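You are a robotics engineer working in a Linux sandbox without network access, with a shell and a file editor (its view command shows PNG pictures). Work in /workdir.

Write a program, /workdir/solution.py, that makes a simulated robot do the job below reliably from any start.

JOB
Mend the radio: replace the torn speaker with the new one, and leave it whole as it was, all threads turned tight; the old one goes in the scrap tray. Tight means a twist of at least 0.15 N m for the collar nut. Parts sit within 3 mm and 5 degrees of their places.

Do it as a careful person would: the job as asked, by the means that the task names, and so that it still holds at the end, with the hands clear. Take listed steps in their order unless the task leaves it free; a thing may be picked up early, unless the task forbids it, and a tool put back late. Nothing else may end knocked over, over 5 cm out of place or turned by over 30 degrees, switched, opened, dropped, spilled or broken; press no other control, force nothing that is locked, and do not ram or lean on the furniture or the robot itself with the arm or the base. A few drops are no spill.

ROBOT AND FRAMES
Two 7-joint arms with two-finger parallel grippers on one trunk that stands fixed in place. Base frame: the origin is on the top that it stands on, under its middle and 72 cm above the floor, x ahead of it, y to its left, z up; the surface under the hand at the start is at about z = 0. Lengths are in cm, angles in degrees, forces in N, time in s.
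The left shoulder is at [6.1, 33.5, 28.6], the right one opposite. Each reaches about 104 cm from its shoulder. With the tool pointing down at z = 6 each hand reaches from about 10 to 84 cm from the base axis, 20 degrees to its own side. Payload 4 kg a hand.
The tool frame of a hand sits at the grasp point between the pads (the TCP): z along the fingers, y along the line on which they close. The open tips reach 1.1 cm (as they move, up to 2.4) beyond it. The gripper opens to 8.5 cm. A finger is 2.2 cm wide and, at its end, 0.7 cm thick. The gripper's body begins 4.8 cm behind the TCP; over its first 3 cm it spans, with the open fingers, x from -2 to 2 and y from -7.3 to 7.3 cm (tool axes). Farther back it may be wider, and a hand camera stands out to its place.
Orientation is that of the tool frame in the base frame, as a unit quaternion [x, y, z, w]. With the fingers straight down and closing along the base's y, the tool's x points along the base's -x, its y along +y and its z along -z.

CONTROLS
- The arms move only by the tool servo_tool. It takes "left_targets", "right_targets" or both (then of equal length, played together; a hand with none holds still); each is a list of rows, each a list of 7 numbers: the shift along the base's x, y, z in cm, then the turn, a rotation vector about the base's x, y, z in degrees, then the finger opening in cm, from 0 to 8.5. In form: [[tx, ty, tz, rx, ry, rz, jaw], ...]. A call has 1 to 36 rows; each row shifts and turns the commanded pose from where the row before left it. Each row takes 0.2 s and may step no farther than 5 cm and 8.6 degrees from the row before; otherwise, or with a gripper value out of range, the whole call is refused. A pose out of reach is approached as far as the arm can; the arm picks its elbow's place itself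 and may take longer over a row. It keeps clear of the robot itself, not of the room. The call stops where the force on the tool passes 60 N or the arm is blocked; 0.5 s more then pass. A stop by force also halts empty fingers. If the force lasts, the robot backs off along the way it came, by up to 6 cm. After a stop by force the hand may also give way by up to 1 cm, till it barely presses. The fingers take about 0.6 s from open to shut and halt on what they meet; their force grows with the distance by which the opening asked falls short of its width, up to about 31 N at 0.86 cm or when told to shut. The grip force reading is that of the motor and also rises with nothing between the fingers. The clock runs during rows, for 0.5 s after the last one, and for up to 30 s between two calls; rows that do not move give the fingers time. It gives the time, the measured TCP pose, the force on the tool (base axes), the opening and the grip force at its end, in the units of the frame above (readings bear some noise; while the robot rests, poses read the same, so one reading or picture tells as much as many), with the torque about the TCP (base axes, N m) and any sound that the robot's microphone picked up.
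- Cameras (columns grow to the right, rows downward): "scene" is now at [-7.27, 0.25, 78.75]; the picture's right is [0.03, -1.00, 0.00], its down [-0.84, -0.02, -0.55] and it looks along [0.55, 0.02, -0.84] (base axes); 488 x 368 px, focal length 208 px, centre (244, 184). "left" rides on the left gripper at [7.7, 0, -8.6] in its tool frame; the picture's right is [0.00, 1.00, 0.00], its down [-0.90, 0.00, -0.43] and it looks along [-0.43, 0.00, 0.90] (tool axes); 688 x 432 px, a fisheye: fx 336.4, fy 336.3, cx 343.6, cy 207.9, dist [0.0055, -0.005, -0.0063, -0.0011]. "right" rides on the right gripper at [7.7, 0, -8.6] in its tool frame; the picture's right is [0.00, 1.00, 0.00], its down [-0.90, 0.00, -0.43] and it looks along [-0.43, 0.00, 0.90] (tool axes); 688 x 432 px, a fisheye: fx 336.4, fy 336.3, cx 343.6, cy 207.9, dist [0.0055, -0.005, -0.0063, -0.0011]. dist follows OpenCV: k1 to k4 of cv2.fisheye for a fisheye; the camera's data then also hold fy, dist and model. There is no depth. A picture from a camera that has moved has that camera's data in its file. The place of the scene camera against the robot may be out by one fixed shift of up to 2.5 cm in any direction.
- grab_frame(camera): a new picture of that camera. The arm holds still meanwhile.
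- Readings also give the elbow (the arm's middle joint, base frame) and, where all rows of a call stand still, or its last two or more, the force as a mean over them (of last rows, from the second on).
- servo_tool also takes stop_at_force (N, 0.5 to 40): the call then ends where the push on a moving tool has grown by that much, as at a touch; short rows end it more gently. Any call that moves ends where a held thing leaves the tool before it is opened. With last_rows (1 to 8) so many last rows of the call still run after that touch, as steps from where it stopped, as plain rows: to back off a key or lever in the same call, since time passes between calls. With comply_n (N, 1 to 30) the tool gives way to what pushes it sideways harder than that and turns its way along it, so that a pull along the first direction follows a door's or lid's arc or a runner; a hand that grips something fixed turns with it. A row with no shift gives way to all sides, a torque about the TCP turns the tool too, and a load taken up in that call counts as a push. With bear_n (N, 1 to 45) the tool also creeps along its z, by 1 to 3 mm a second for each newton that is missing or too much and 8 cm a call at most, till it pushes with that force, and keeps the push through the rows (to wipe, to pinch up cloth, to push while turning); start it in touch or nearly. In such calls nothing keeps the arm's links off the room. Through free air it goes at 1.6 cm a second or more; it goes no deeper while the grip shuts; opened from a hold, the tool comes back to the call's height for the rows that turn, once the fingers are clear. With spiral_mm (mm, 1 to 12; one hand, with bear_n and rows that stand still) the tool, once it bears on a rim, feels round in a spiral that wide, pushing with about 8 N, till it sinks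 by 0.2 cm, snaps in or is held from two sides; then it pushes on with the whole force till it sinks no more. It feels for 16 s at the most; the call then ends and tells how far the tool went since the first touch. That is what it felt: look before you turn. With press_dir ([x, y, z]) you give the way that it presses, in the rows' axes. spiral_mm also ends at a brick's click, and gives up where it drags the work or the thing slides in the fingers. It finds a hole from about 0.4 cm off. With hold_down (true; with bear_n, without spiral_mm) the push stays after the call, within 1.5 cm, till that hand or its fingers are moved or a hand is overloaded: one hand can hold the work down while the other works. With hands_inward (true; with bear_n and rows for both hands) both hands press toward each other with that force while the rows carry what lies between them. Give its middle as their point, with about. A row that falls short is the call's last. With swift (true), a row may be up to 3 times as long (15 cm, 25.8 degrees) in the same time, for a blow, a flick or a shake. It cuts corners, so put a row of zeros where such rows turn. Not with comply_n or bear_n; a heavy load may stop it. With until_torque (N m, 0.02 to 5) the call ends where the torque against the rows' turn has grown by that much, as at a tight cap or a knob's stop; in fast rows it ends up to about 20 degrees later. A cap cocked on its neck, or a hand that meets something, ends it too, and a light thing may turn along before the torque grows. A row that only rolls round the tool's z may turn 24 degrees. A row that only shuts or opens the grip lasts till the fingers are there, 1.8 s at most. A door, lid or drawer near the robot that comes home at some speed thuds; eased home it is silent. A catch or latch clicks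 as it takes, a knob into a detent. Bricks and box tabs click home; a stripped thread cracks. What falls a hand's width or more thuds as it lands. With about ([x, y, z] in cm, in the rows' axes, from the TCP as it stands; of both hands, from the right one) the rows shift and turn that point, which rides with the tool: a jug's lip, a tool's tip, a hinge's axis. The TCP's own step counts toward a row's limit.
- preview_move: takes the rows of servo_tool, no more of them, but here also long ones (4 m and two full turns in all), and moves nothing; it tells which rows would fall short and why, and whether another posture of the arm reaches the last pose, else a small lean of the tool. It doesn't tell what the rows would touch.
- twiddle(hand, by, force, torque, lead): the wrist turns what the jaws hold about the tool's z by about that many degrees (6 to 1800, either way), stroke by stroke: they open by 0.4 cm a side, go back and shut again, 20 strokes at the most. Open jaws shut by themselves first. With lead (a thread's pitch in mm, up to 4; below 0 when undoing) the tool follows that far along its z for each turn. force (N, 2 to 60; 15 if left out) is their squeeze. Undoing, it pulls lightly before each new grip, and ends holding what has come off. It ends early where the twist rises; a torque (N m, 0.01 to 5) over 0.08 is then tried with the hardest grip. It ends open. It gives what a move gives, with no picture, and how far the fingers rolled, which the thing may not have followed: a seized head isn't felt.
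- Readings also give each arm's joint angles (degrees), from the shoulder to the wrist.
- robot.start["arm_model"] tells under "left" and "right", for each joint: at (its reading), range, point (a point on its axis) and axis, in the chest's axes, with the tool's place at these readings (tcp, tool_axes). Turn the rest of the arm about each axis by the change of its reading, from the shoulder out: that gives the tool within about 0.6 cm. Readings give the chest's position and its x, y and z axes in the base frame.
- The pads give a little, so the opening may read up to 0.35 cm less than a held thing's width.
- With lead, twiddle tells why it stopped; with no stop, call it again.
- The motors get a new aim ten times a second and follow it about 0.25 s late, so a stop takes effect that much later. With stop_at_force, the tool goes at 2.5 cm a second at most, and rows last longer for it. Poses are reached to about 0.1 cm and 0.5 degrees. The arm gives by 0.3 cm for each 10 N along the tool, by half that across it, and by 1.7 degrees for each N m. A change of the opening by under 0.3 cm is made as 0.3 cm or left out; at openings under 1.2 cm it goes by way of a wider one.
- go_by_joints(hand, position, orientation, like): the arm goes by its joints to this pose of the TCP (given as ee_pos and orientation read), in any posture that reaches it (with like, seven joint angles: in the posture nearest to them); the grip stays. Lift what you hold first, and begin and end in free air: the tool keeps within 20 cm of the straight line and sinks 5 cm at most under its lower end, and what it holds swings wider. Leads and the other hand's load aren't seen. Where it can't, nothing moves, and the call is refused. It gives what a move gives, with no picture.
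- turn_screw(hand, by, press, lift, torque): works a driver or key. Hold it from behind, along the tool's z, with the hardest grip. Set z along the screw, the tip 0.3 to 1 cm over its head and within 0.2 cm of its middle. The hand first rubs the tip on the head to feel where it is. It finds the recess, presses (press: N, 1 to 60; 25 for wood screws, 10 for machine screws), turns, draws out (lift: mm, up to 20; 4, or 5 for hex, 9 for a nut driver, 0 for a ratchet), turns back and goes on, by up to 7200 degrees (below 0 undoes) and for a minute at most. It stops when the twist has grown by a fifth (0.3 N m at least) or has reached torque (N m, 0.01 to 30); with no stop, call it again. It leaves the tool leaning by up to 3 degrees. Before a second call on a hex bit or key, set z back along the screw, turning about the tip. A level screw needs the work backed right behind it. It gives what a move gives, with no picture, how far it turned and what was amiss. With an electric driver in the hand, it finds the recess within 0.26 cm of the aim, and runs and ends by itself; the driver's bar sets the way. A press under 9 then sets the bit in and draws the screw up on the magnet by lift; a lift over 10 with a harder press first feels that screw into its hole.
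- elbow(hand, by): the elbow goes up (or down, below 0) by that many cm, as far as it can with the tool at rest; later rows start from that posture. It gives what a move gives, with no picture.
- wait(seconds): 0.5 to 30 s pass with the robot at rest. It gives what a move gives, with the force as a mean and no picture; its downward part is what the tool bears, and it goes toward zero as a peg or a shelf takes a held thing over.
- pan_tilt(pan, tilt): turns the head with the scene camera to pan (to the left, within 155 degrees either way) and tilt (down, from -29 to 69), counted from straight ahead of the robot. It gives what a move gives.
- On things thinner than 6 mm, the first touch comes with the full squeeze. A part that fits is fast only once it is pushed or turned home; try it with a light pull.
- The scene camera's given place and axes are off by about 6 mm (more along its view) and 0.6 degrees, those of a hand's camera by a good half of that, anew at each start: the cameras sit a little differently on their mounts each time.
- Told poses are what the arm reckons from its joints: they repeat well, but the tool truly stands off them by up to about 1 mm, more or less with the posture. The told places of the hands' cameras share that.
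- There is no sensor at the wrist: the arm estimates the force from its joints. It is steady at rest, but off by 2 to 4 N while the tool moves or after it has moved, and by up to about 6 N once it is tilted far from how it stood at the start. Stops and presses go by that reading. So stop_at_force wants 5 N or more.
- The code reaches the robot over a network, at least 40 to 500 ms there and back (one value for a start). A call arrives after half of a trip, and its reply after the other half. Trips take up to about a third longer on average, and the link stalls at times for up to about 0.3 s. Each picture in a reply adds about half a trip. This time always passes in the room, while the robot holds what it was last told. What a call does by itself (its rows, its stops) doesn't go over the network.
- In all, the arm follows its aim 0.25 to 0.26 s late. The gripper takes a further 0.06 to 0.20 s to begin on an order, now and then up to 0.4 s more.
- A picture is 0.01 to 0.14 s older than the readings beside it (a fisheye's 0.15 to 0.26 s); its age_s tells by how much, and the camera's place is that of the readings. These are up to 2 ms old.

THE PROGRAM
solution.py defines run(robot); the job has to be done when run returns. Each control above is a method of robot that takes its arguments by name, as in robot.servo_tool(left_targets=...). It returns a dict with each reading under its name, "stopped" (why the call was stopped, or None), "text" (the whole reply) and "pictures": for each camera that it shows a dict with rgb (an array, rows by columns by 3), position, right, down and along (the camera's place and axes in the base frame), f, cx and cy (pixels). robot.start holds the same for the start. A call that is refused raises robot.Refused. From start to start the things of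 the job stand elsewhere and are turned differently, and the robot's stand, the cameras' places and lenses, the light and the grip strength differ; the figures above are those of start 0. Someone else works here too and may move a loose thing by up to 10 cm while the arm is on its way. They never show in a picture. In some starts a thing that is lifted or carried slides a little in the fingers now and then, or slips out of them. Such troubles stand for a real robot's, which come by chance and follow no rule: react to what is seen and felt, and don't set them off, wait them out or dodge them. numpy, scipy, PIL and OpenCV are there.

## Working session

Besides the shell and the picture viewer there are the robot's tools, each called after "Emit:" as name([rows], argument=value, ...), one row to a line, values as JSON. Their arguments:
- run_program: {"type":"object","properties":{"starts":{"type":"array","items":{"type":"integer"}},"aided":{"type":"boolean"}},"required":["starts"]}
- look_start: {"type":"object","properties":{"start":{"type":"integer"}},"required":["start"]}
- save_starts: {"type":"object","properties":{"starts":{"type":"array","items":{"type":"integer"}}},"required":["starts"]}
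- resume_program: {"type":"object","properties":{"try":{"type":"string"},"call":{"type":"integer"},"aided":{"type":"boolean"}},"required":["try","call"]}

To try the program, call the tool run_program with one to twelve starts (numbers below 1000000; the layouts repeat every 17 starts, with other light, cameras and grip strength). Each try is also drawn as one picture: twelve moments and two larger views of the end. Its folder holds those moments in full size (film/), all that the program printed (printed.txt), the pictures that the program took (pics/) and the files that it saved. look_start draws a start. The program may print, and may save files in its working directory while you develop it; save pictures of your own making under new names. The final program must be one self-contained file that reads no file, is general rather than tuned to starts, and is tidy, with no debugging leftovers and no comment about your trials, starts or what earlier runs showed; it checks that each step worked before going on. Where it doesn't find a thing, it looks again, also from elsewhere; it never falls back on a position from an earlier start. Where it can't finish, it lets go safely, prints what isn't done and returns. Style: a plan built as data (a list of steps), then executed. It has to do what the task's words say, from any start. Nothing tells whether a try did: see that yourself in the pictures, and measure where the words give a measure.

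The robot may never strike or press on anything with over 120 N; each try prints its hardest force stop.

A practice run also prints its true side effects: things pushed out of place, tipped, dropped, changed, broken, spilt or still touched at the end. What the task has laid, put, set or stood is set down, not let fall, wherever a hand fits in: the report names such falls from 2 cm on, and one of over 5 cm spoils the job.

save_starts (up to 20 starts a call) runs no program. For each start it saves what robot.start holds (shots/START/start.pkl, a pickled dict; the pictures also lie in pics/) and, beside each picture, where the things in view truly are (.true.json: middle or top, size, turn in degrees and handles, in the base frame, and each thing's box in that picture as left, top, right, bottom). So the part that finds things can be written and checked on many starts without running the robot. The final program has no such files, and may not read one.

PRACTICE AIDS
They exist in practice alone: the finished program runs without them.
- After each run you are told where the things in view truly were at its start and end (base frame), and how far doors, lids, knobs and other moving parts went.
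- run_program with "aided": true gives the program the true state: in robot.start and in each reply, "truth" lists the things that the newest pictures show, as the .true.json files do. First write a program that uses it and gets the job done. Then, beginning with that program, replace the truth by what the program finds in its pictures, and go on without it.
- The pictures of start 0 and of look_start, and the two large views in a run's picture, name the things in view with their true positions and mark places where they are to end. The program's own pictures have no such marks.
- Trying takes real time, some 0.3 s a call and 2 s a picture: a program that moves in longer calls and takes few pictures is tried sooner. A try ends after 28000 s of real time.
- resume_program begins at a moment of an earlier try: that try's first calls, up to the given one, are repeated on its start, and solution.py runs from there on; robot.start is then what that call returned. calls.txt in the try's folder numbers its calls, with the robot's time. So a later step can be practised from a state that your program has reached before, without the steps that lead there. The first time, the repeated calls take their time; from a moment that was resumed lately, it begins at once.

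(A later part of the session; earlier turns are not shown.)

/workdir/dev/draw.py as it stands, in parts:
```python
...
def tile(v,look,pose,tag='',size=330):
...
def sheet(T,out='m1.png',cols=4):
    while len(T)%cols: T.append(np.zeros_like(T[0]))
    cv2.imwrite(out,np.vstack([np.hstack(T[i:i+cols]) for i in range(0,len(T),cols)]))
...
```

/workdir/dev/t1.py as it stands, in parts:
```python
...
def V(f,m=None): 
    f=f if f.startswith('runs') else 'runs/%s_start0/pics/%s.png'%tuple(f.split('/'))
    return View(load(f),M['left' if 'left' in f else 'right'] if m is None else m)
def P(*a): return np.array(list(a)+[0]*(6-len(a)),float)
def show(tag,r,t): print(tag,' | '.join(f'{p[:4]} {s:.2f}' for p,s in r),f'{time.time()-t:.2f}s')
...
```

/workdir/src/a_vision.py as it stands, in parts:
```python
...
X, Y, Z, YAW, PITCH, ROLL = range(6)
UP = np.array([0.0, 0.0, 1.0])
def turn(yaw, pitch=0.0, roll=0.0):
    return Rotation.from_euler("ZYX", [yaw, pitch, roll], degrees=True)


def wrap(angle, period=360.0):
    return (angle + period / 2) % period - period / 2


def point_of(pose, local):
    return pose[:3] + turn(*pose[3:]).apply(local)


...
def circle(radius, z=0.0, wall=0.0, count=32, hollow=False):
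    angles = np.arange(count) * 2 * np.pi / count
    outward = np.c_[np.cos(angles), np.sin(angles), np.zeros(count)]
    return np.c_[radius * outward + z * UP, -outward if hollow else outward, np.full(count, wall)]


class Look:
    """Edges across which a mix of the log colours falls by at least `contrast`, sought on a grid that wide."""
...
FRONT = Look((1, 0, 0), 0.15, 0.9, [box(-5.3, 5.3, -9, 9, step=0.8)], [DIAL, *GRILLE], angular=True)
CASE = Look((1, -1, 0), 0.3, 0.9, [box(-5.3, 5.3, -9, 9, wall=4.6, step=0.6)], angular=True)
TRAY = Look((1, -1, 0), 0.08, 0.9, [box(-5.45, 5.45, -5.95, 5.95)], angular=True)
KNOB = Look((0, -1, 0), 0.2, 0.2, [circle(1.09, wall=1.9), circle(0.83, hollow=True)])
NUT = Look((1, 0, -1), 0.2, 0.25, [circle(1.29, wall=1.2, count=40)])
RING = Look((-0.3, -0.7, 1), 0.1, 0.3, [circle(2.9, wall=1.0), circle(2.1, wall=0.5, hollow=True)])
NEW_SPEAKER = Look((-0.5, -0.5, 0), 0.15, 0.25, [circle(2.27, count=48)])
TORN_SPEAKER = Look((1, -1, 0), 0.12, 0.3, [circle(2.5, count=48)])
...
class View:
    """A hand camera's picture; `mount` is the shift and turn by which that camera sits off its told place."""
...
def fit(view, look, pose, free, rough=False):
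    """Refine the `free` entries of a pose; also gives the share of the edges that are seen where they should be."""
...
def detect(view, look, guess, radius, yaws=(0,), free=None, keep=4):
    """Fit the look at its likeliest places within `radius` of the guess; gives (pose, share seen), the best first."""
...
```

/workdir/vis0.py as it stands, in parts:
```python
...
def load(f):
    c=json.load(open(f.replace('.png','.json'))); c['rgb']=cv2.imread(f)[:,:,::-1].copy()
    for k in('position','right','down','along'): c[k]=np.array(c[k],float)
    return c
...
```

View /workdir/m1.png

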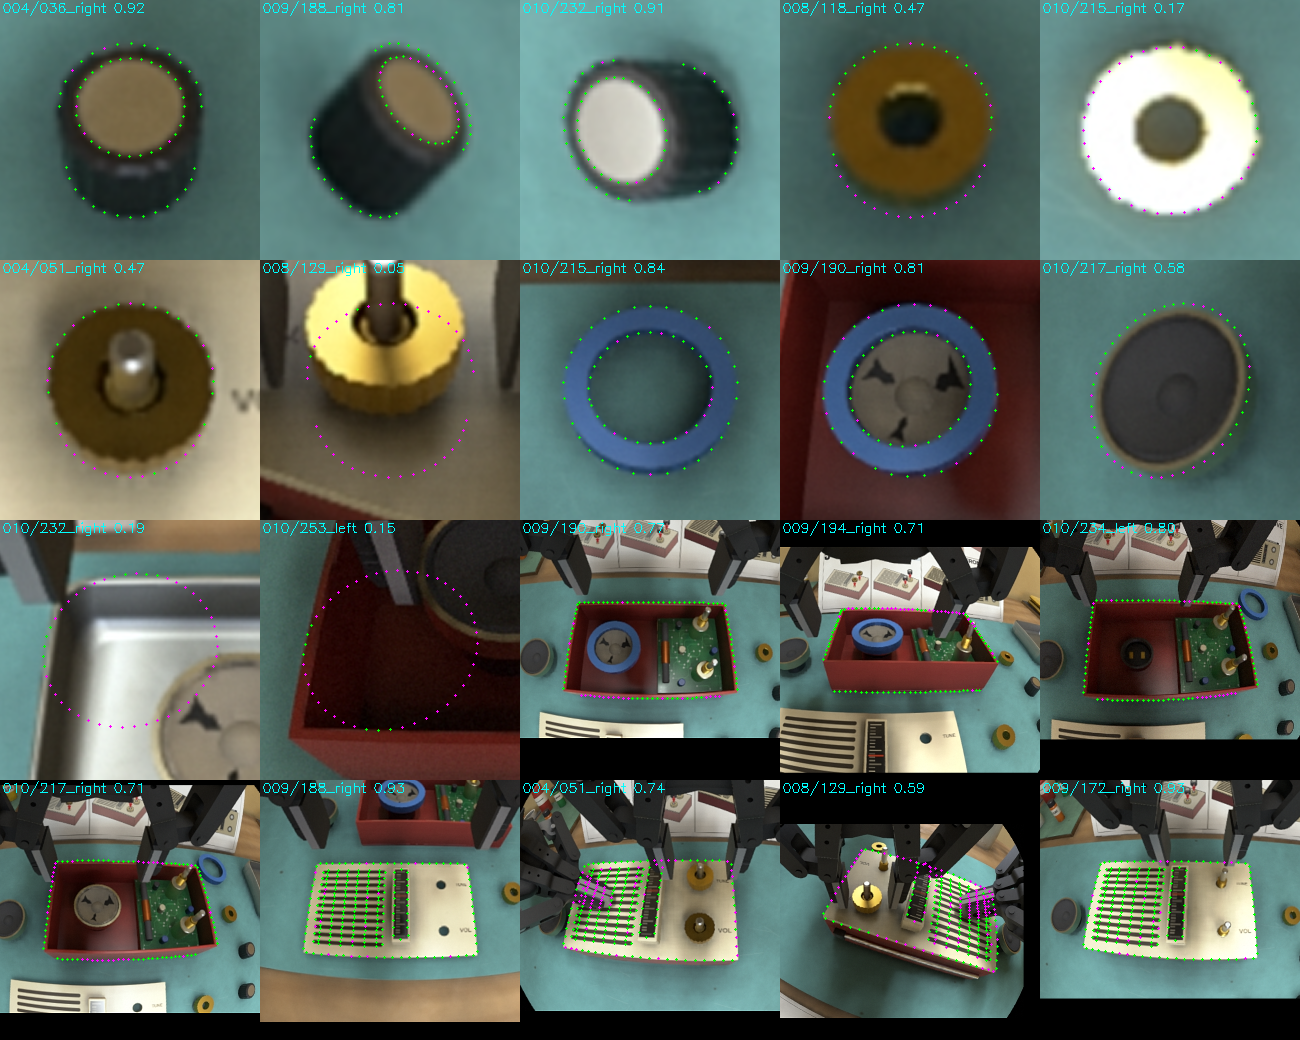

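```bash
cd /workdir && python3 - <<'E'
import cv2,numpy as np
def crop(f,cx,cy,h=70):
    im=cv2.imread('runs/%s_start0/pics/%s.png'%tuple(f.split('/')))[::-1,::-1]
    im=cv2.resize(im[cy-h:cy+h,cx-h:cx+h],(330,330),interpolation=cv2.INTER_CUBIC); cv2.putText(im,f,(2,12),0,0.45,(255,255,0),1); return im
T=[crop('009/172_right',390,260),crop('009/176_right',460,190,90),crop('008/171_right',344,250,90),crop('008/110_right',344,185),
crop('008/158_right',344,185),crop('014/407_right',344,185),crop('014/411_right',344,185),crop('004/028_right',344,170),
crop('013/372_right',344,170),crop('013/342_right',344,170),crop('012/344_right',344,170),crop('014/427_right',344,170)]
cv2.imwrite('m1.png',np.vstack([np.hstack(T[i:i+4]) for i in(0,4,8)]))
E
```

```text
(no output)
```

View /workdir/m1.png

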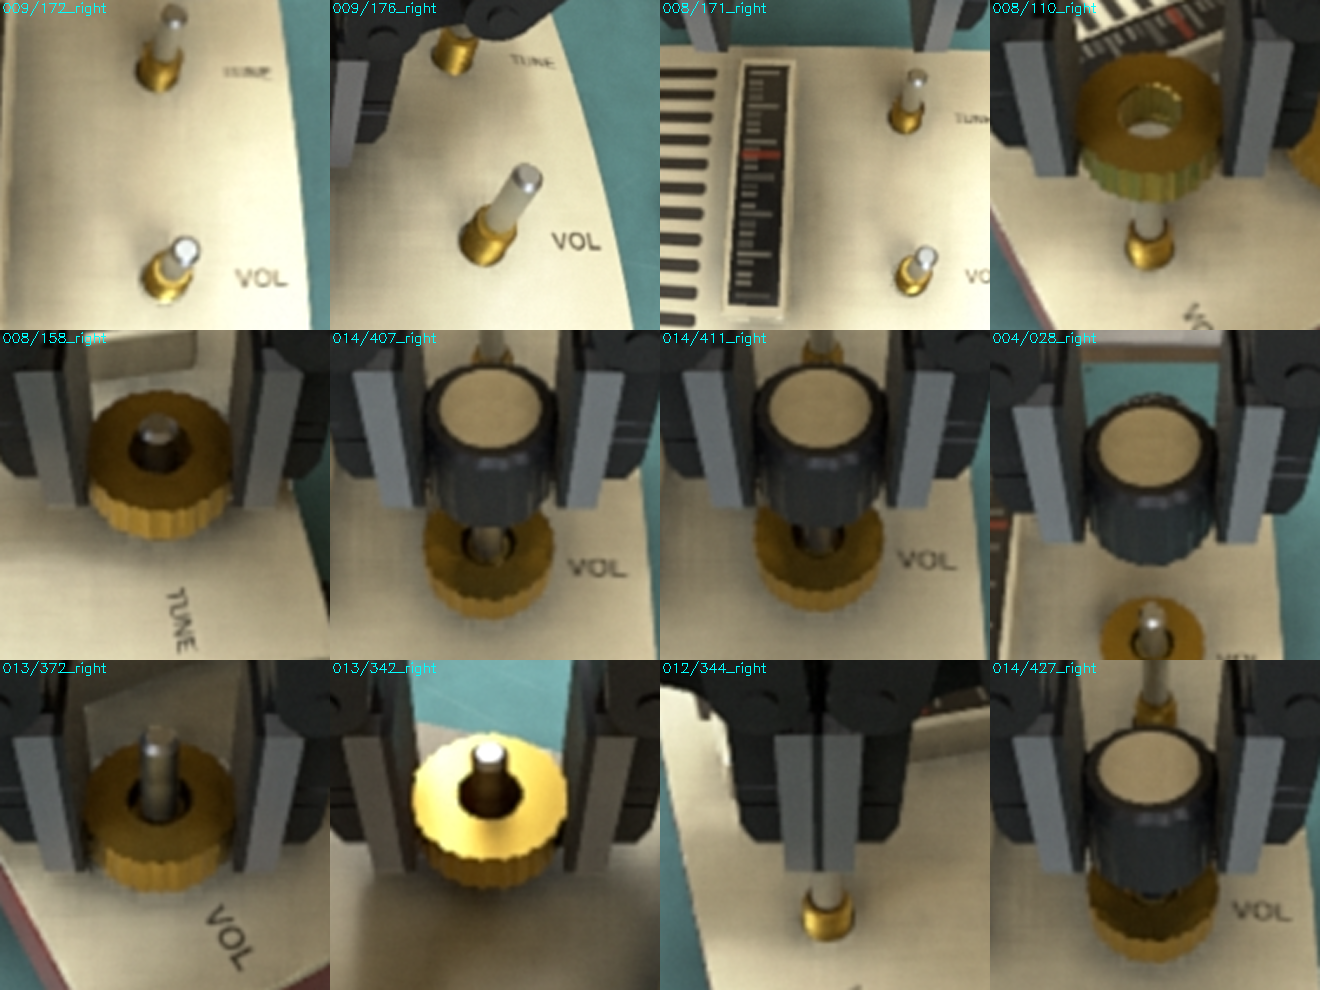

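```bash
cd /workdir && python3 - <<'E'
s=open('src/a_vision.py').read()
s=s.replace("NUT = Look((1, 0, -1), 0.2, 0.25, [circle(1.29, wall=1.2, count=40)])",
"NUT_TOP = Look((1, -0.7, 0), 0.1, 0.2, [circle(1.29, count=40)])\nNUT_BODY = Look((1, 0, -1), 0.2, 0.25, [circle(1.29, wall=1.2, count=40)])")
open('src/a_vision.py','w').write(s)
E
cat > dev/t3.py <<'E'
from draw import *
T=[]
def go(f,look,g,rad,tag='',**k):
    v=V(f); t=time.time(); r=detect(v,look,P(*g),rad,**k); show(f+' '+tag,r[:3],t); 
    if r: T.append(tile(v,look,r[0][0],f,260))
def hand(f,look,above,free=(X,Y)):
    v=V(f); c=v.picture; A=np.array([c['right'],c['down'],c['along']]); Bm=np.array([[0,1,0],[-0.902,0,-0.4314],[-0.4314,0,0.902]])
    R=A.T@Bm; tcp=c['position']-R@[7.7,0,-8.6]; p=P(*(tcp+R@[0,0,above]))
    r,s=fit(v,look,p,free,rough=True); print(f,'in tool',(r[:3]-p[:3])@R,r[3:],round(s,2)); T.append(tile(v,look,r,f,260))
go('008/118_right',NUT_TOP,(30,8,2.4),12); go('010/215_right',NUT_TOP,(42,1,2.4),12,'white'); go('009/188_right',NUT_TOP,(36,4,2.4),12);go('009/190_right',NUT_TOP,(42,1,2.4),12);go('010/232_right',NUT_TOP,(42,1,2.4),12)
for f in('008/110_right','013/342_right','013/372_right'):
    hand(f,NUT_BODY,1.45); 
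hand('008/110_right',NUT_TOP,1.45);hand('013/342_right',NUT_TOP,1.45)
for f in('014/407_right','014/411_right','004/028_right','014/427_right'): hand(f,KNOB,0.85)
for f in('010/208_right','011/276_right','011/279_right'): hand(f,RING,1.1); hand(f,RING,1.1,(X,Y,Z,PITCH))
hand('010/240_left',NEW_SPEAKER,1.23);hand('010/240_left',NEW_SPEAKER,1.23,(X,Y,Z,PITCH));hand('010/253_left',NEW_SPEAKER,1.23,(X,Y,Z,PITCH))
hand('009/182_right',FRONT,2.6,(X,Y,Z,YAW,PITCH,ROLL)); 
sheet(T,cols=5)
E
python3 dev/t3.py
```

```text
008/118_right  [29.97  7.96  2.4   0.  ] 0.97 | [36.18 -1.32  2.4   0.  ] 0.35 | [36.29 -1.1   2.4   0.  ] 0.00 0.12s
010/215_right white [41.98  1.17  2.4   0.  ] 0.90 | [42.16 -8.93  2.4   0.  ] 0.35 | [45.05 13.11  2.4   0.  ] 0.20 0.13s
009/188_right  [29.93  8.13  2.4   0.  ] 0.97 | [32.25 14.67  2.4   0.  ] 0.25 | [24.34 14.66  2.4   0.  ] 0.00 0.09s
009/190_right  [41.97  1.2   2.4   0.  ] 0.93 | [46.32 10.45  2.4   0.  ] 0.42 | [48.27  7.61  2.4   0.  ] 0.35 0.11s
010/232_right  [41.99  1.18  2.4   0.  ] 0.93 | [48.4  13.23  2.4   0.  ] 0.35 | [47.54 11.54  2.4   0.  ] 0.35 0.15s
008/110_right in tool [0.11 0.01 0.  ] [0. 0. 0.] 0.0
013/342_right in tool [-0.27  0.05 -0.  ] [0. 0. 0.] 0.38
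013/372_right in tool [-0.01  0.02 -0.  ] [0. 0. 0.] 0.0
008/110_right in tool [ 0.24 -0.03  0.  ] [0. 0. 0.] 0.38
013/342_right in tool [-0.04  0.03 -0.  ] [0. 0. 0.] 0.7
014/407_right in tool [-0.    0.02  0.  ] [0. 0. 0.] 0.62
014/411_right in tool [-0.    0.02 -0.  ] [0. 0. 0.] 0.58
004/028_right in tool [0.06 0.02 0.  ] [0. 0. 0.] 0.77
014/427_right in tool [-0.01  0.02  0.  ] [0. 0. 0.] 0.41
010/208_right in tool [0.04 0.02 0.  ] [0. 0. 0.] 0.75
010/208_right in tool [0.   0.01 0.06] [ 0.   -0.65  0.  ] 0.67
011/276_right in tool [0.04 0.01 0.  ] [0. 0. 0.] 0.61
011/276_right in tool [0.01 0.02 0.05] [0.   0.27 0.  ] 0.66
011/279_right in tool [-0.1   0.04  0.  ] [0. 0. 0.] 0.0
011/279_right in tool [-0.14  0.05  0.17] [0.   5.88 0.  ] 0.56
010/240_left in tool [ 0.    0.03 -0.  ] [0. 0. 0.] 0.9
010/240_left in tool [ 0.06  0.03 -0.08] [0.   0.27 0.  ] 0.94
010/253_left in tool [ 0.07  0.02 -0.1 ] [0.   0.44 0.  ] 0.9
009/182_right in tool [0.07 0.68 0.02] [ 0.45 -2.34  3.33] 0.24
```

View /workdir/m1.png

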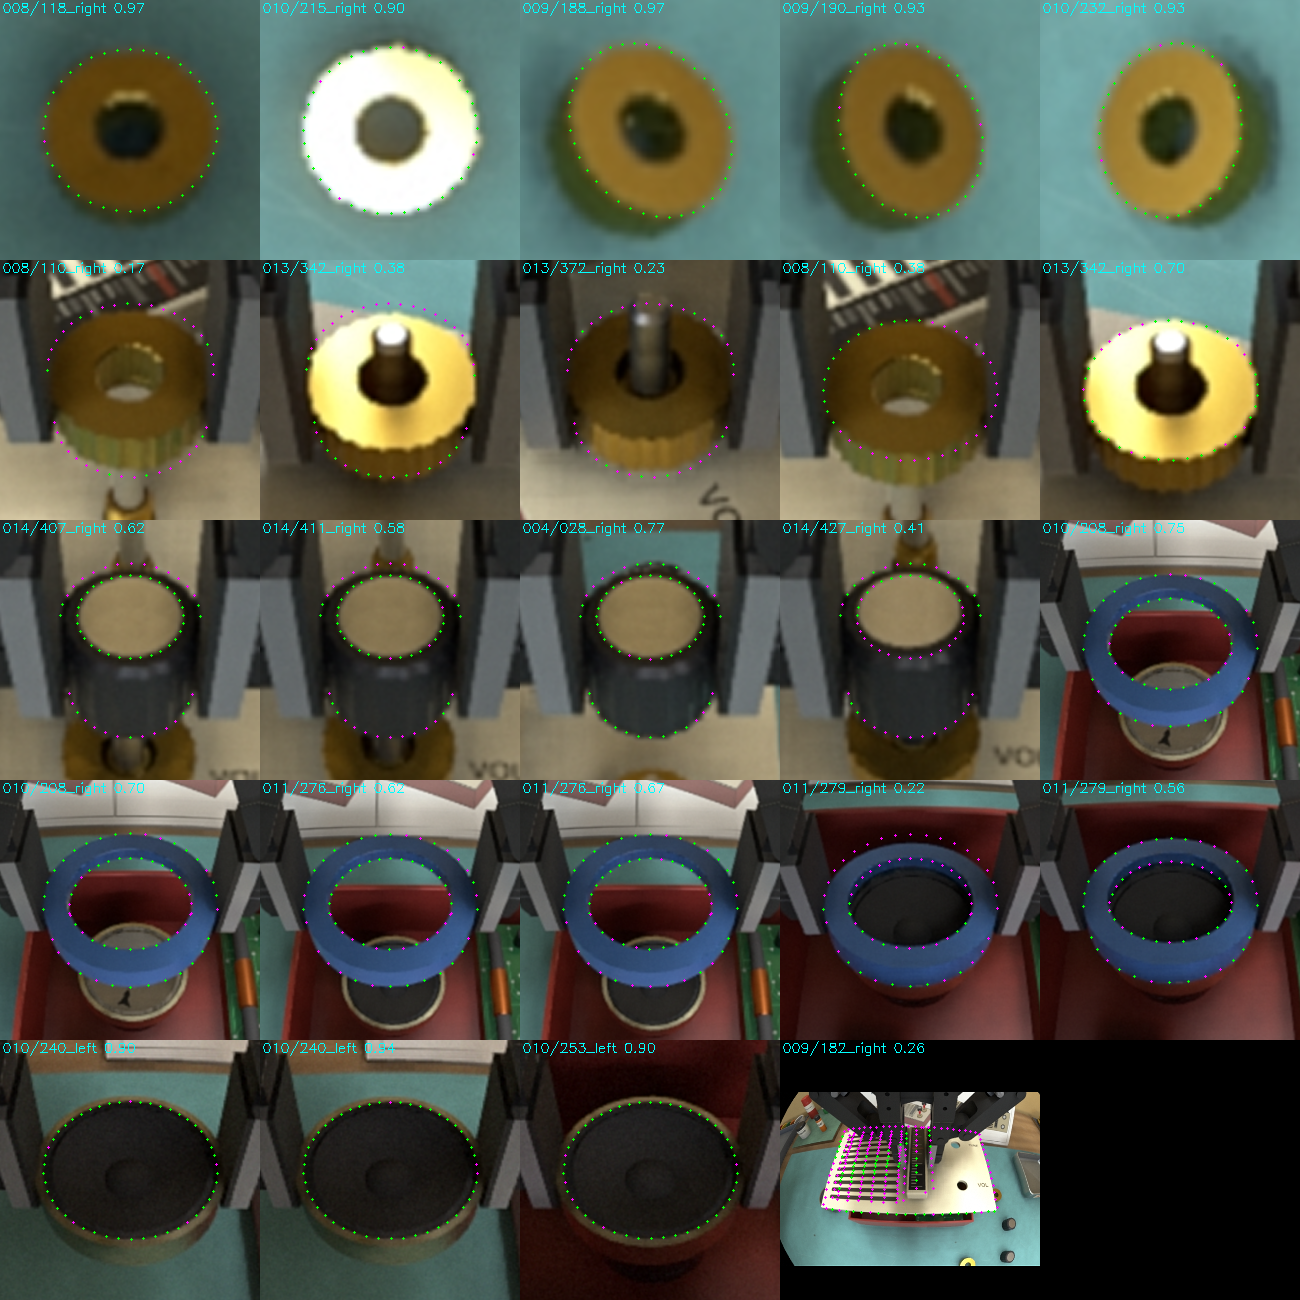

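```bash
cd /workdir && cat > src/b_arm.py <<'E'


# ---------------------------------------------------------------- the arms

DOWN = Rotation.from_quat([0, 1, 0, 0])
OPEN, SHUT = 8.5, 0.0


class Mishap(Exception):
    """An attempt went wrong; another may do."""


class Slipped(Mishap):
    """The part has left the fingers."""


class GiveUp(Exception):
    """The job can't be finished."""


class Arm:
    """One arm with its gripper and camera; `readings` is the newest reply, shared by both arms."""

    def __init__(self, robot, side, readings, yaw_range, rest):
        self.robot, self.side, self.readings = robot, side, readings
        self.yaw_range, self.rest = yaw_range, rest
        self.jaw, self.load, self.mount = OPEN, None, np.zeros(6)

    def read(self, name):
        return np.array(self.readings[f"{self.side}_{name}"], float)

    @property
    def position(self):
        return self.read("ee_pos")

    @property
    def gap(self):
        return float(self.read("finger_gap"))

    @property
    def angles(self):
        """Yaw, pitch and roll of the tool from pointing straight down, the yaw within the wrist's range."""
        yaw, pitch, roll = (Rotation.from_quat(self.read("orientation")) * DOWN.inv()).as_euler("ZYX", degrees=True)
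        middle = np.mean(self.yaw_range)
        return np.array([middle + wrap(yaw - middle), pitch, roll])

    def call(self, control, **arguments):
        reply = getattr(self.robot, control)(**arguments)
        self.readings.clear()
        self.readings.update(reply)
        if self.load and self.gap < self.load.width - 0.7:
            name, self.load = self.load.name, None
            raise Slipped(f"the {name} slipped out")
        return reply["stopped"]

    def play(self, steps, **options):
        """Play steps of [shift, turn] with the jaws as last set; tells why they were stopped, if they were."""
        rows = [[*map(float, step), float(self.jaw)] for step in steps]
        for first in range(0, len(rows), 36):
            stopped = self.call("servo_tool", **{f"{self.side}_targets": rows[first:first + 36]}, **options)
            if stopped:
                return stopped
        return None

    def path(self, points, angles, step):
        """Steps through the points, turning evenly to the angles on the way."""
        points = np.vstack([self.position, *points])
        start = self.angles
        change = np.zeros(3) if angles is None else np.r_[angles, 0, 0][:3] - start
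        lengths = np.linalg.norm(np.diff(points, axis=0), axis=1) + 1e-6
        counts = np.ceil(lengths * max(1 / step, np.linalg.norm(change) / 8 / lengths.sum())).astype(int)
        shifts = np.repeat(np.diff(points, axis=0) / counts[:, None], counts, axis=0)
        rotations = Rotation.from_euler("ZYX", start + np.outer(np.linspace(0, 1, len(shifts) + 1), change), degrees=True)
        return np.c_[shifts, (rotations[1:] * rotations[:-1].inv()).as_rotvec(degrees=True)]

    def go(self, *points, angles=None, jaw=None, step=4.0, still=0):
        """Move through free air."""
        if jaw is not None:
            self.jaw = jaw
        stopped = self.play([*self.path(points, angles, step), *np.zeros((still, 6))])
        if np.linalg.norm(self.position - points[-1]) > 0.8:
            raise Mishap(f"the {self.side} arm didn't get there ({stopped or 'out of reach'})")

    def align(self, point, angles):
        """Move to a pose and take out what error remains."""
        for _ in range(3):
            self.go(point, angles=angles, step=2.0, still=1)
            if np.linalg.norm((self.position - point)[:2]) < 0.05:
                break

    def feel(self, point, force=7, step=0.3):
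        """Move slowly toward a point; tells whether something was touched on the way."""
        return bool(self.play(self.path([point], None, step), stop_at_force=force))

    def rise(self, height, step=2.0):
        if self.position[Z] < height - 0.3:
            self.go([*self.position[:2], height], step=step)

    def grip(self, jaw):
        self.jaw = jaw
        if jaw != SHUT:
            self.load = None
        self.play(np.zeros((1, 6)))

    def roll(self, by, rise=0.0, **options):
        """Turn the tool about its own axis."""
        count = int(np.ceil(abs(by) / 24))
        return self.play([[0, 0, rise / count, 0, 0, by / count]] * count, **options)

    def look(self):
        return View(self.robot.grab_frame(camera=self.side)["pictures"][self.side], self.mount)
E
cat > src/c_job.py <<'E'


# ---------------------------------------------------------------- the job

class Part:
    """A loose part: its size, where the TCP goes in its frame, and where it sits in the frame of the radio's front."""

    def __init__(self, name, looks, radius, height, width, grip, seat, side="right"):
        self.name, self.looks, self.side = name, looks, side
        self.radius, self.height, self.width = radius, height, width
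        self.grip, self.seat = np.array(grip, float), np.array(seat, float)
        self.pose = None


def radio_parts():
    parts = [Part("front", [FRONT], 10.5, 0.8, 1.8, (0, -1.2, 2.6), (0, 0, 0)),
             Part("ring", [RING], 2.9, 1.0, 5.8, (0, 0, 1.1), (0, 4, -0.6)),
             Part("torn speaker", [TORN_SPEAKER], 2.5, 2.9, 5.0, (0, 0, 1.0), (0, 4, -1.1)),
             Part("new speaker", [NEW_SPEAKER], 2.5, 2.9, 5.0, (0, 0, 1.0), (0, 4, -1.1), "left")]
    for which, x in (("near", -2.6), ("far", 2.6)):
        parts += [Part(f"{which} knob", [KNOB], 1.15, 1.9, 2.25, (0, 0, 0.85), (x, -5.6, 3.3)),
                  Part(f"{which} nut", [NUT_TOP, NUT_BODY], 1.3, 1.2, 2.55, (0, 0, 1.45), (x, -5.6, 1.2))]
    return {part.name: part for part in parts}


RADIO_HEIGHT, RIM, SHAFT_TOP = 5.0, -0.4, 2.8
TRAY_HEIGHT, TRAY_FLOOR = 2.8, 0.4
FINGERTIP = 2.42
PITCH_OF_THREAD, THREAD_TURN, STROKE = 0.1, 2160, 240
LOOKOUTS = {"right": [(43, 14), (43, -6), (33, 14), (33, -6), (43, 28)],
            "left": [(43, 32), (48, 18), (33, 36), (33, 18), (43, 48)]}
PARKING = {"near knob": (-11.5, -7), "far knob": (0, -15.5), "near nut": (-11.5, -14), "far nut": (-6, -18),
           "front": (-13.5, 6), "ring": (7.5, -16.5), "new speaker": (0, 16), "torn speaker": (0, 24)}


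class Job:
    def __init__(self, robot):
        readings = dict(robot.start)
        self.robot = robot
        self.left = Arm(robot, "left", readings, (-190, -10), (40, 44, 25))
        self.right = Arm(robot, "right", readings, (-165, 75), (40, -10, 25))
        self.parts = radio_parts()
        self.radio = self.tray = None
        self.closed, self.holding = True, False

    @property
    def mat(self):
        return self.radio[Z] - RADIO_HEIGHT

    @property
    def travel(self):
        """A height of the TCP at which empty fingers pass over everything."""
        return self.radio[Z] + 7.5

    def seat_of(self, part):
        return np.r_[point_of(self.radio, part.seat), self.radio[3:]]

    def use(self, side):
        """The arm of that side, with the other one out of its way."""
        arm, other = (self.left, self.right) if side == "left" else (self.right, self.left)
        if not self.holding and np.linalg.norm(other.position - other.rest) > 3:
            self.retire(other)
        return arm

    def retire(self, arm):
        arm.rise(16)
        arm.go(arm.rest, angles=[min(0, arm.yaw_range[1] - 20)], jaw=OPEN)

    # ------------------------------------------------------------ looking

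    def look_at(self, arm, point, height, yaw=0.0, ahead=3.5):
        yaw = np.clip(yaw, *arm.yaw_range)
        arm.rise(min(height, self.travel) if self.radio is not None else 0)
        arm.go([*(point[:2] + turn(yaw).apply([ahead, 0, 0])[:2]), height], angles=[yaw], jaw=OPEN, still=1)
        return arm.look()

    def search(self, arm, what, sighting):
        """Look from one lookout after another until `sighting` gives a pose."""
        for spot in LOOKOUTS[arm.side]:
            pose = sighting(self.look_at(arm, np.array(spot), 26, ahead=0), np.array(spot))
            if pose is not None:
                return pose
        raise GiveUp(f"the {what} is nowhere to be seen")

    def find_radio(self, arm):
        """Measure the radio's pose from close by, following it if it has been moved."""
        look = FRONT if self.closed else CASE
        drop = np.r_[0, 0, 0 if self.closed else RIM, 0, 0, 0]

        def sighting(view, centre, radius=20):
            guess = np.r_[centre[:2], (self.radio + drop)[2:]]
            return best(detect(view, look, guess, radius, range(-40, 41, 10)), 0.45)

        for _ in range(4):
            view = self.look_at(arm, point_of(self.radio, [0, -3 if self.holding else 0, 0]), self.radio[Z] + 10,
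                                self.radio[YAW])
            pose = best([fit(view, look, self.radio + drop, [X, Y, YAW])], 0.55)
            if pose is None:
                pose = sighting(view, self.radio, 12)
            if pose is None:
                pose = self.search(arm, "radio", sighting)
            moved = np.linalg.norm((pose - self.radio)[:2])
            self.radio = pose - drop
            if moved < 1.5:
                return view
        raise Mishap("the radio doesn't stay put")

    def sight(self, view, part, centre, radius):
        """The part's pose in a picture, if it stands upright there and isn't another one of its kind."""
        guess = np.r_[centre[:2], self.mat + part.height, 0 if part.pose is None else part.pose[YAW], 0, 0]
        fits = [found for look in part.looks
                for found in detect(view, look, guess, radius, range(-40, 41, 10) if look.angular else (0,))]
        others = [other.pose for other in self.parts.values() if other is not part and other.pose is not None]
        return best([(pose, share) for pose, share in fits
                     if all(np.linalg.norm((pose - other)[:2]) > 1.5 for other in others)], 0.6)

    def find(self, arm, part):
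        """Measure the pose of a part that is off the radio from close by, following it if it has been moved."""
        for _ in range(4):
            pose = self.sight(self.look_at(arm, part.pose, self.travel), part, part.pose, 12)
            if pose is None:
                pose = self.search(arm, part.name, lambda view, spot: self.sight(view, part, spot, 22))
            moved = np.linalg.norm((pose - part.pose)[:2])
            part.pose = pose
            if moved < 2.5:
                return
        raise Mishap(f"the {part.name} doesn't stay put")

    # ------------------------------------------------------------ getting ready

    def get_ready(self):
        """Bring the left wrist into the middle of its range and both hands to their resting places."""
        self.left.go([42, 42, 33])
        self.left.call("go_by_joints", hand="left", position=[42, 42, 31], like=[0, 15, 15, 90, -5, 75, -115],
                       orientation=[float(q) for q in (turn(-45) * DOWN).as_quat()])

    def survey(self):
        """Find the radio, feel its height, calibrate both hand cameras on its grille, and find tray and new speaker."""
        arm = self.use("right")
        self.closed = True
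        self.radio = self.search(arm, "radio", lambda view, spot: best(
            detect(view, FRONT, np.r_[spot, RADIO_HEIGHT, 0, 0, 0], 22, range(0, 360, 10), [X, Y, Z, YAW]), 0.5))
        self.radio[YAW] = wrap(self.radio[YAW])
        spot = point_of(self.radio, [0, 4.5, FINGERTIP])
        arm.go([*spot[:2], self.travel], spot + 1.6 * UP, jaw=SHUT)
        if not arm.feel(spot - 1.6 * UP, step=0.2):
            raise Mishap("the radio's front wasn't felt")
        self.radio[Z] = arm.position[Z] - FINGERTIP
        self.calibrate(arm, [((3, -7), 11, 25), ((0, 5), 11, -60), ((-3, -3), 9.5, -150)])
        self.tray = self.find_tray(arm)
        arm = self.use("left")
        self.calibrate(arm, [((3, 7), 11, -15), ((0, -3), 11, -95), ((-3, 3), 9.5, -180)])
        speaker = self.parts["new speaker"]
        speaker.pose = self.search(arm, speaker.name, lambda view, spot: self.sight(view, speaker, spot, 22))

    def calibrate(self, arm, stations):
        views = [self.look_at(arm, point_of(self.radio, [*spot, 0]), self.radio[Z] + height, self.radio[YAW] + yaw, 0)
                 for spot, height, yaw in stations]
        result = calibrate(views, self.radio)
        if result is None:
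            raise Mishap("the pictures of the radio disagree")
        arm.mount, self.radio = result

    def find_tray(self, arm):
        def sighting(view, spot):
            fits = detect(view, TRAY, np.r_[spot, self.mat + TRAY_HEIGHT, 0, 0, 0], 22, range(0, 180, 10), keep=6)
            return best([found for found in fits if np.linalg.norm((found[0] - self.radio)[:2]) > 11], 0.4)

        return self.search(arm, "scrap tray", sighting)

    # ------------------------------------------------------------ steadying the radio

    def hold_radio(self):
        """Press on the grille with the left fingertips, leaning away from the right hand."""
        arm = self.use("left")
        self.find_radio(arm)
        angles = [self.radio[YAW] - 90, -40]
        tip = point_of(self.radio, [0, 4, 0]) + FINGERTIP * turn(*angles).apply(UP)
        arm.go([*tip[:2], self.travel], tip + 1.2 * UP, angles=angles, jaw=SHUT)
        arm.play(np.zeros((3, 6)), bear_n=28, press_dir=[0, 0, -1], hold_down=True)
        self.holding = True
        if arm.read("ft_force")[Z] < 15:
            self.let_go_of_radio()
            raise Mishap("the left hand doesn't bear on the radio")

    def let_go_of_radio(self):
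        self.holding = False
        self.retire(self.left)

    # ------------------------------------------------------------ handling parts

    def grasp(self, arm, part, pose, yaw):
        point = point_of(pose, part.grip)
        arm.rise(self.travel)
        arm.go([*point[:2], self.travel], angles=[yaw], jaw=part.width + 1.2)
        arm.align([*point[:2], max(point[Z] + 1.5, pose[Z] + FINGERTIP + 0.8 + 1.4 * (part.name == "front"))], [yaw])
        if arm.feel(point, force=9, step=0.5) and arm.position[Z] > point[Z] + 0.3:
            raise Mishap(f"the fingers ran into something at the {part.name}")
        arm.go(point, angles=[yaw])
        arm.grip(SHUT)
        if abs(arm.gap - part.width) > 0.3:
            raise Mishap(f"the fingers missed the {part.name}")
        arm.load = part

    def carry_height(self, part):
        """The TCP's height at which the part passes over the radio."""
        obstacle = RIM if part.seat[Y] > 0 and part.name != "torn speaker" else SHAFT_TOP + 0.5 * (part.seat[Z] > 3)
        if part.name == "ring":
            obstacle = SHAFT_TOP
        return self.radio[Z] + obstacle + 0.9 + part.height + part.grip[Z]

    def set_down(self, arm, part, spot, floor, yaw):
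        """Carry the part to a spot and stand it there."""
        height = max(arm.position[Z], self.carry_height(part))
        point = np.r_[spot[:2] + turn(yaw).apply(part.grip)[:2], floor + part.height + part.grip[Z]]
        arm.rise(height, step=1.0)
        arm.go([*point[:2], height], point + 1.2 * UP, angles=[yaw], step=3.0)
        arm.feel(point - 0.2 * UP)
        if arm.position[Z] > point[Z] + 1.0:
            raise Mishap(f"the spot for the {part.name} is taken")
        arm.grip(part.width + 1.2)
        part.pose = np.r_[spot[:2], floor + part.height, yaw, 0, 0]
        arm.rise(self.travel)

    def park(self, arm, part):
        yaw = self.radio[YAW] - (0 if part.name == "front" else 15)
        self.set_down(arm, part, point_of(self.radio, [*PARKING[part.name], 0]), self.mat, yaw)

    def attempt(self, part, action):
        """Run an action on a part with its arm; if that fails, free the hand and note where the part may be."""
        arm = self.use(part.side)
        try:
            action(arm, part)
        except Slipped:
            part.pose = np.r_[arm.position[:2] - turn(arm.angles[0]).apply(part.grip)[:2], self.mat + part.height,
                              arm.angles[0], 0, 0]
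            raise
        except Mishap:
            if arm.load:
                self.park(arm, part)
            else:
                arm.grip(min(OPEN, arm.gap + 1.0))
            raise

    # ------------------------------------------------------------ taking the radio apart

    def take_off(self, name):
        self.attempt(self.parts[name], self.remove)

    def remove(self, arm, part):
        if part.pose is None:
            self.find_radio(arm)
            if part.name.endswith("nut"):
                self.unscrew(arm, part)
            else:
                self.grasp(arm, part, self.seat_of(part), self.radio[YAW] - 15 * part.name.endswith("knob"))
            arm.go(arm.position + 1.2 * UP, step=0.3)
            if part.name == "front":
                self.closed = False
            self.park(arm, part)
        self.find(arm, part)

    def is_fast(self, arm):
        """Whether what the fingers hold stays down under a light pull."""
        start = arm.position
        arm.play([[0, 0, 0.2, 0, 0, 0]] * 2)
        fast = arm.position[Z] - start[Z] < 0.24
        arm.play([[0, 0, -0.4, 0, 0, 0]])
        return fast

    def regrip(self, arm, part, point, yaw):
        """Let go of a nut that is on its shaft, turn the hand to a new yaw and grip again."""
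        arm.jaw, arm.load = part.width + 1.0, None
        count = int(np.ceil(abs(yaw - arm.angles[0]) / 24))
        arm.play([np.zeros(6), *[[0, 0, 0, 0, 0, (yaw - arm.angles[0]) / count]] * count])
        arm.go(point, angles=[yaw])
        arm.grip(SHUT)
        if abs(arm.gap - part.width) > 0.3:
            raise Mishap(f"the fingers missed the {part.name}")

    def unscrew(self, arm, part):
        point, yaw = point_of(self.seat_of(part), part.grip), self.radio[YAW] - 165
        self.grasp(arm, part, self.seat_of(part), yaw)
        for turned in range(STROKE, THREAD_TURN + 5 * STROKE, STROKE):
            arm.roll(STROKE, rise=PITCH_OF_THREAD * STROKE / 360)
            if turned > THREAD_TURN and not self.is_fast(arm):
                arm.load = part
                return
            self.regrip(arm, part, point + UP * PITCH_OF_THREAD * min(turned, THREAD_TURN) / 360, yaw)
        raise Mishap(f"the {part.name} doesn't come off")

    def scrap(self, name):
        self.attempt(self.parts[name], self.discard)

    def discard(self, arm, part):
        self.tray = self.find_tray(arm)
        if part.pose is None:
            self.find_radio(arm)
            self.grasp(arm, part, self.seat_of(part), self.radio[YAW])
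            arm.go(arm.position + 1.2 * UP, step=0.3)
        else:
            self.find(arm, part)
            self.grasp(arm, part, part.pose, 0)
        self.set_down(arm, part, self.tray, self.mat + TRAY_FLOOR, wrap(self.tray[YAW], 90))

    # ------------------------------------------------------------ putting it together

    def put_on(self, name):
        self.attempt(self.parts[name], self.install)

    def install(self, arm, part):
        self.find_radio(arm)
        self.find(arm, part)
        yaw = part.pose[YAW] if part.name == "front" else self.radio[YAW] - 15
        self.grasp(arm, part, part.pose, yaw)
        point, yaw = point_of(self.seat_of(part), part.grip), self.radio[YAW] - (0 if part.name == "front" else 15)
        height = self.carry_height(part)
        arm.go([*arm.position[:2], height], [*point[:2], height], angles=[yaw], step=3.0, still=1)
        view = arm.look()
        if part.name.endswith("nut"):
            self.screw_on(arm, part, point, yaw)
        else:
            shift, twist = self.offset_in_hand(arm, part, view)
            point, yaw = point - shift, yaw - twist
            if part.name.endswith("knob"):
                self.push_on(arm, part, point, yaw)
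            else:
                self.lower_in(arm, part, point, yaw)
        arm.grip(part.width + 1.2)
        part.pose = None
        if part.name == "front":
            self.closed = True
        arm.rise(self.travel)
        self.find_radio(arm)

    def offset_in_hand(self, arm, part, view):
        """How far the part is shifted and turned from where the fingers should hold it."""
        look = part.looks[0]
        expected = np.r_[arm.position - turn(*arm.angles).apply(part.grip), arm.angles]
        loose, share = fit(view, look, expected, [X, Y, Z, PITCH] + [YAW] * look.angular, rough=True)
        pose, share = fit(view, look, expected, [X, Y] + [YAW] * look.angular)
        if share < 0.3 or np.linalg.norm((pose - expected)[:2]) > 0.3:
            raise Mishap(f"the {part.name} has slid in the fingers")
        return point_of(pose, part.grip) - arm.position, (pose - expected)[YAW]

    def lower_in(self, arm, part, point, yaw):
        """Lower a part that lies loose in its seat."""
        arm.align(point + UP * (3.6 if part.name == "front" else 1.4), [yaw])
        arm.feel(point - 0.3 * UP, step=0.25)
        if arm.position[Z] > point[Z] + 0.22:
            arm.play(np.zeros((2, 6)), bear_n=8, spiral_mm=3)
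        if arm.position[Z] > point[Z] + 0.22:
            raise Mishap(f"the {part.name} doesn't go in")

    def push_on(self, arm, part, point, yaw):
        """Push a knob home on its shaft."""
        arm.align(point + 1.8 * UP, [yaw])
        arm.play(np.zeros((2, 6)), bear_n=18, spiral_mm=3)
        if arm.position[Z] > point[Z] + 0.25:
            raise Mishap(f"the {part.name} doesn't go home")

    def screw_on(self, arm, part, point, yaw):
        """Set a nut on its thread, run it down and tighten it."""
        start = point + UP * PITCH_OF_THREAD * THREAD_TURN / 360
        arm.align(start + 2.6 * UP, [yaw])
        arm.feel(start - 0.3 * UP)
        if arm.position[Z] > start[Z] + 1.2:
            arm.play(np.zeros((2, 6)), bear_n=8, spiral_mm=4)
            arm.feel(start - 0.3 * UP)
        if arm.position[Z] > start[Z] + 1.2:
            raise Mishap(f"the {part.name} doesn't go over its shaft")
        yaw = self.radio[YAW] + 75
        for _ in range(4):
            self.regrip(arm, part, start, yaw)
            arm.roll(-STROKE, bear_n=6)
            if self.is_fast(arm):
                break
        else:
            arm.load = part
            raise Mishap(f"the {part.name} doesn't catch its thread")
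        for turned in range(STROKE, THREAD_TURN, STROKE):
            self.regrip(arm, part, start - UP * PITCH_OF_THREAD * turned / 360, yaw)
            stroke = min(STROKE, THREAD_TURN - 60 - turned)
            arm.roll(-stroke, rise=-PITCH_OF_THREAD * stroke / 360)
        self.tighten(arm, part, point, yaw)

    def twist(self, arm):
        return arm.read("ft_torque")[Z]

    def tighten(self, arm, part, point, yaw):
        """Turn in small steps until the nut resists; the twist is what the torque drops by when the fingers let go."""
        for _ in range(4):
            self.regrip(arm, part, point, yaw)
            twists = [self.twist(arm)]
            for _ in range(STROKE // 5):
                arm.roll(-5)
                twists.append(self.twist(arm))
                if twists[-1] - min(twists[-6:]) > 0.26:
                    arm.call("wait", seconds=0.5)
                    held = (twists[-1] + self.twist(arm)) / 2
                    arm.grip(part.width + 1.0)
                    free = self.twist(arm)
                    arm.call("wait", seconds=0.5)
                    if held - (free + self.twist(arm)) / 2 > 0.2:
                        return
                    arm.grip(SHUT)
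                    twists = [self.twist(arm)]
        raise GiveUp(f"the {part.name} doesn't get tight")

    def clear_hands(self):
        for arm in (self.left, self.right):
            self.retire(arm)


def best(fits, least):
    """The pose of the best of the fits, if enough of its edges are seen."""
    pose, share = max(fits, key=lambda found: found[1], default=(None, 0))
    return pose if share >= least else None


PLAN = [
    ("get_ready",),
    ("survey",),
    ("hold_radio",),
    ("take_off", "near knob"),
    ("take_off", "far knob"),
    ("take_off", "near nut"),
    ("take_off", "far nut"),
    ("let_go_of_radio",),
    ("take_off", "front"),
    ("take_off", "ring"),
    ("scrap", "torn speaker"),
    ("put_on", "new speaker"),
    ("put_on", "ring"),
    ("put_on", "front"),
    ("hold_radio",),
    ("put_on", "near nut"),
    ("put_on", "far nut"),
    ("let_go_of_radio",),
    ("put_on", "near knob"),
    ("put_on", "far knob"),
    ("clear_hands",),
]
ATTEMPTS = 5


def run(robot):
    job = Job(robot)
    for number, (action, *arguments) in enumerate(PLAN):
        try:
            for attempt in range(ATTEMPTS):
                try:
                    getattr(job, action)(*arguments)
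                    break
                except Mishap as mishap:
                    print(f"{action} {' '.join(arguments)}: {mishap}")
            else:
                raise GiveUp("too many attempts")
        except (GiveUp, robot.Refused) as reason:
            print(f"Stopped: {reason}. Not done:", "; ".join(" ".join(step) for step in PLAN[number:]))
            return
    print("The radio is mended.")
E
cat > src/z_dev.py <<'E'


# ==== DEV LOGGING ====
import traceback as _tb
_LOG=open('log.txt','w'); _S={'n':0,'t':0,'truth':{}}
np.set_printoptions(precision=2,suppress=True,linewidth=250)
def _log(*a): _LOG.write(' '.join(str(x) for x in a)+'\n'); _LOG.flush()
_print=print
def print(*a): _log('PRINT',*a); _print(f"[{_S['n']}@{_S['t']:.0f}]",*a)
_WATCH=('knob','nut','front','case','speaker','ring','tray')
class _Proxy:
    def __init__(s,r): s._r=r; s.start=r.start; s.Refused=r.Refused
    def __getattr__(s,name):
        f=getattr(s._r,name)
        def g(**k):
            _S['n']+=1
            try: r=f(**k)
            except Exception as e: _log('  #',_S['n'],name,'REFUSED',e); raise
            if 't' in r: _S['t']=r['t']
            if name=='grab_frame':
                _log('  #',_S['n'],'PIC',k['camera'])
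                for t in r.get('truth',[]):
                    if 'centre' in t and any(w in t['name'] for w in _WATCH):
                        key=(t['name'],tuple(t['centre']),t.get('yaw'),t.get('tilt'))
                        if key not in _S['truth']: _S['truth'][key]=1; _log('        TRUE',*key)
                return r
            h='left' if 'left_targets' in k or k.get('hand')=='left' else 'right'
            rows=k.get(h+'_targets',[]); e=(Rotation.from_quat(r[h+'_orientation'])*DOWN.inv()).as_euler('ZYX',degrees=True)
            _log('  #',_S['n'],f"{r['t']:.0f}",h[0],name[:5],len(rows),np.round(np.sum(rows,0)[[0,1,2,5]],2) if rows else '',{a:b for a,b in k.items() if 'targets' not in a and a not in('orientation','like')} or '','->',r[h+'_ee_pos'],np.round(e,1),'F',r[h+'_ft_force'],'Tz',r[h+'_ft_torque'][2],'gap',r[h+'_finger_gap'],r[h+'_gripper_force'],'J7',r[h+'_joint angles'][6],('HEARD '+str(r['heard'])) if r.get('heard') else '',('STOP '+r['stopped'][:110]) if r['stopped'] else '')
            return r
        return g
def _wrap(owner,name,show=False):
    f=owner[name] if isinstance(owner,dict) else getattr(owner,name)
    def g(*a,**k):
        tag=[getattr(x,'name',x if isinstance(x,str) else '') for x in a]+[n for x in a for n,v in globals().items() if isinstance(x,Look) and v is x]
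        if not show: _log('>',name,*[t for t in tag if t])
        _S['d']=_S.get('d',0)+show
        try: r=f(*a,**k)
        finally: _S['d']-=show
        if show and _S['d']==0: _log('      =',name,*[t for t in tag if t],r[:2] if isinstance(r,list) else r)
        return r
    if isinstance(owner,dict): owner[name]=g
    else: setattr(owner,name,g)
for _n in ('fit','detect','calibrate'): _wrap(globals(),_n,True)
for _n,_f in list(vars(Job).items()):
    if callable(_f) and not _n.startswith('_') and _n in _TRACE: _wrap(Job,_n)
_run=run
def run(robot):
    try: _run(_Proxy(robot))
    except Exception: _log(_tb.format_exc()); _print(_tb.format_exc()[-600:])
E
cat > build.sh <<'E'
#!/bin/bash
cd /workdir
cat src/a_vision.py src/b_arm.py src/c_job.py > final.py
if [ "$1" = final ]; then cp final.py solution.py; else
(cat final.py; echo "_TRACE='survey hold_radio take_off scrap put_on grasp set_down unscrew lower_in push_on screw_on tighten find find_radio search recover pick_up inspect'.split()"; cat src/z_dev.py $2) > solution.py; fi
python3 -m py_compile solution.py && wc -l final.py
E
chmod +x build.sh; ./build.sh
```

```text
771 final.py
```

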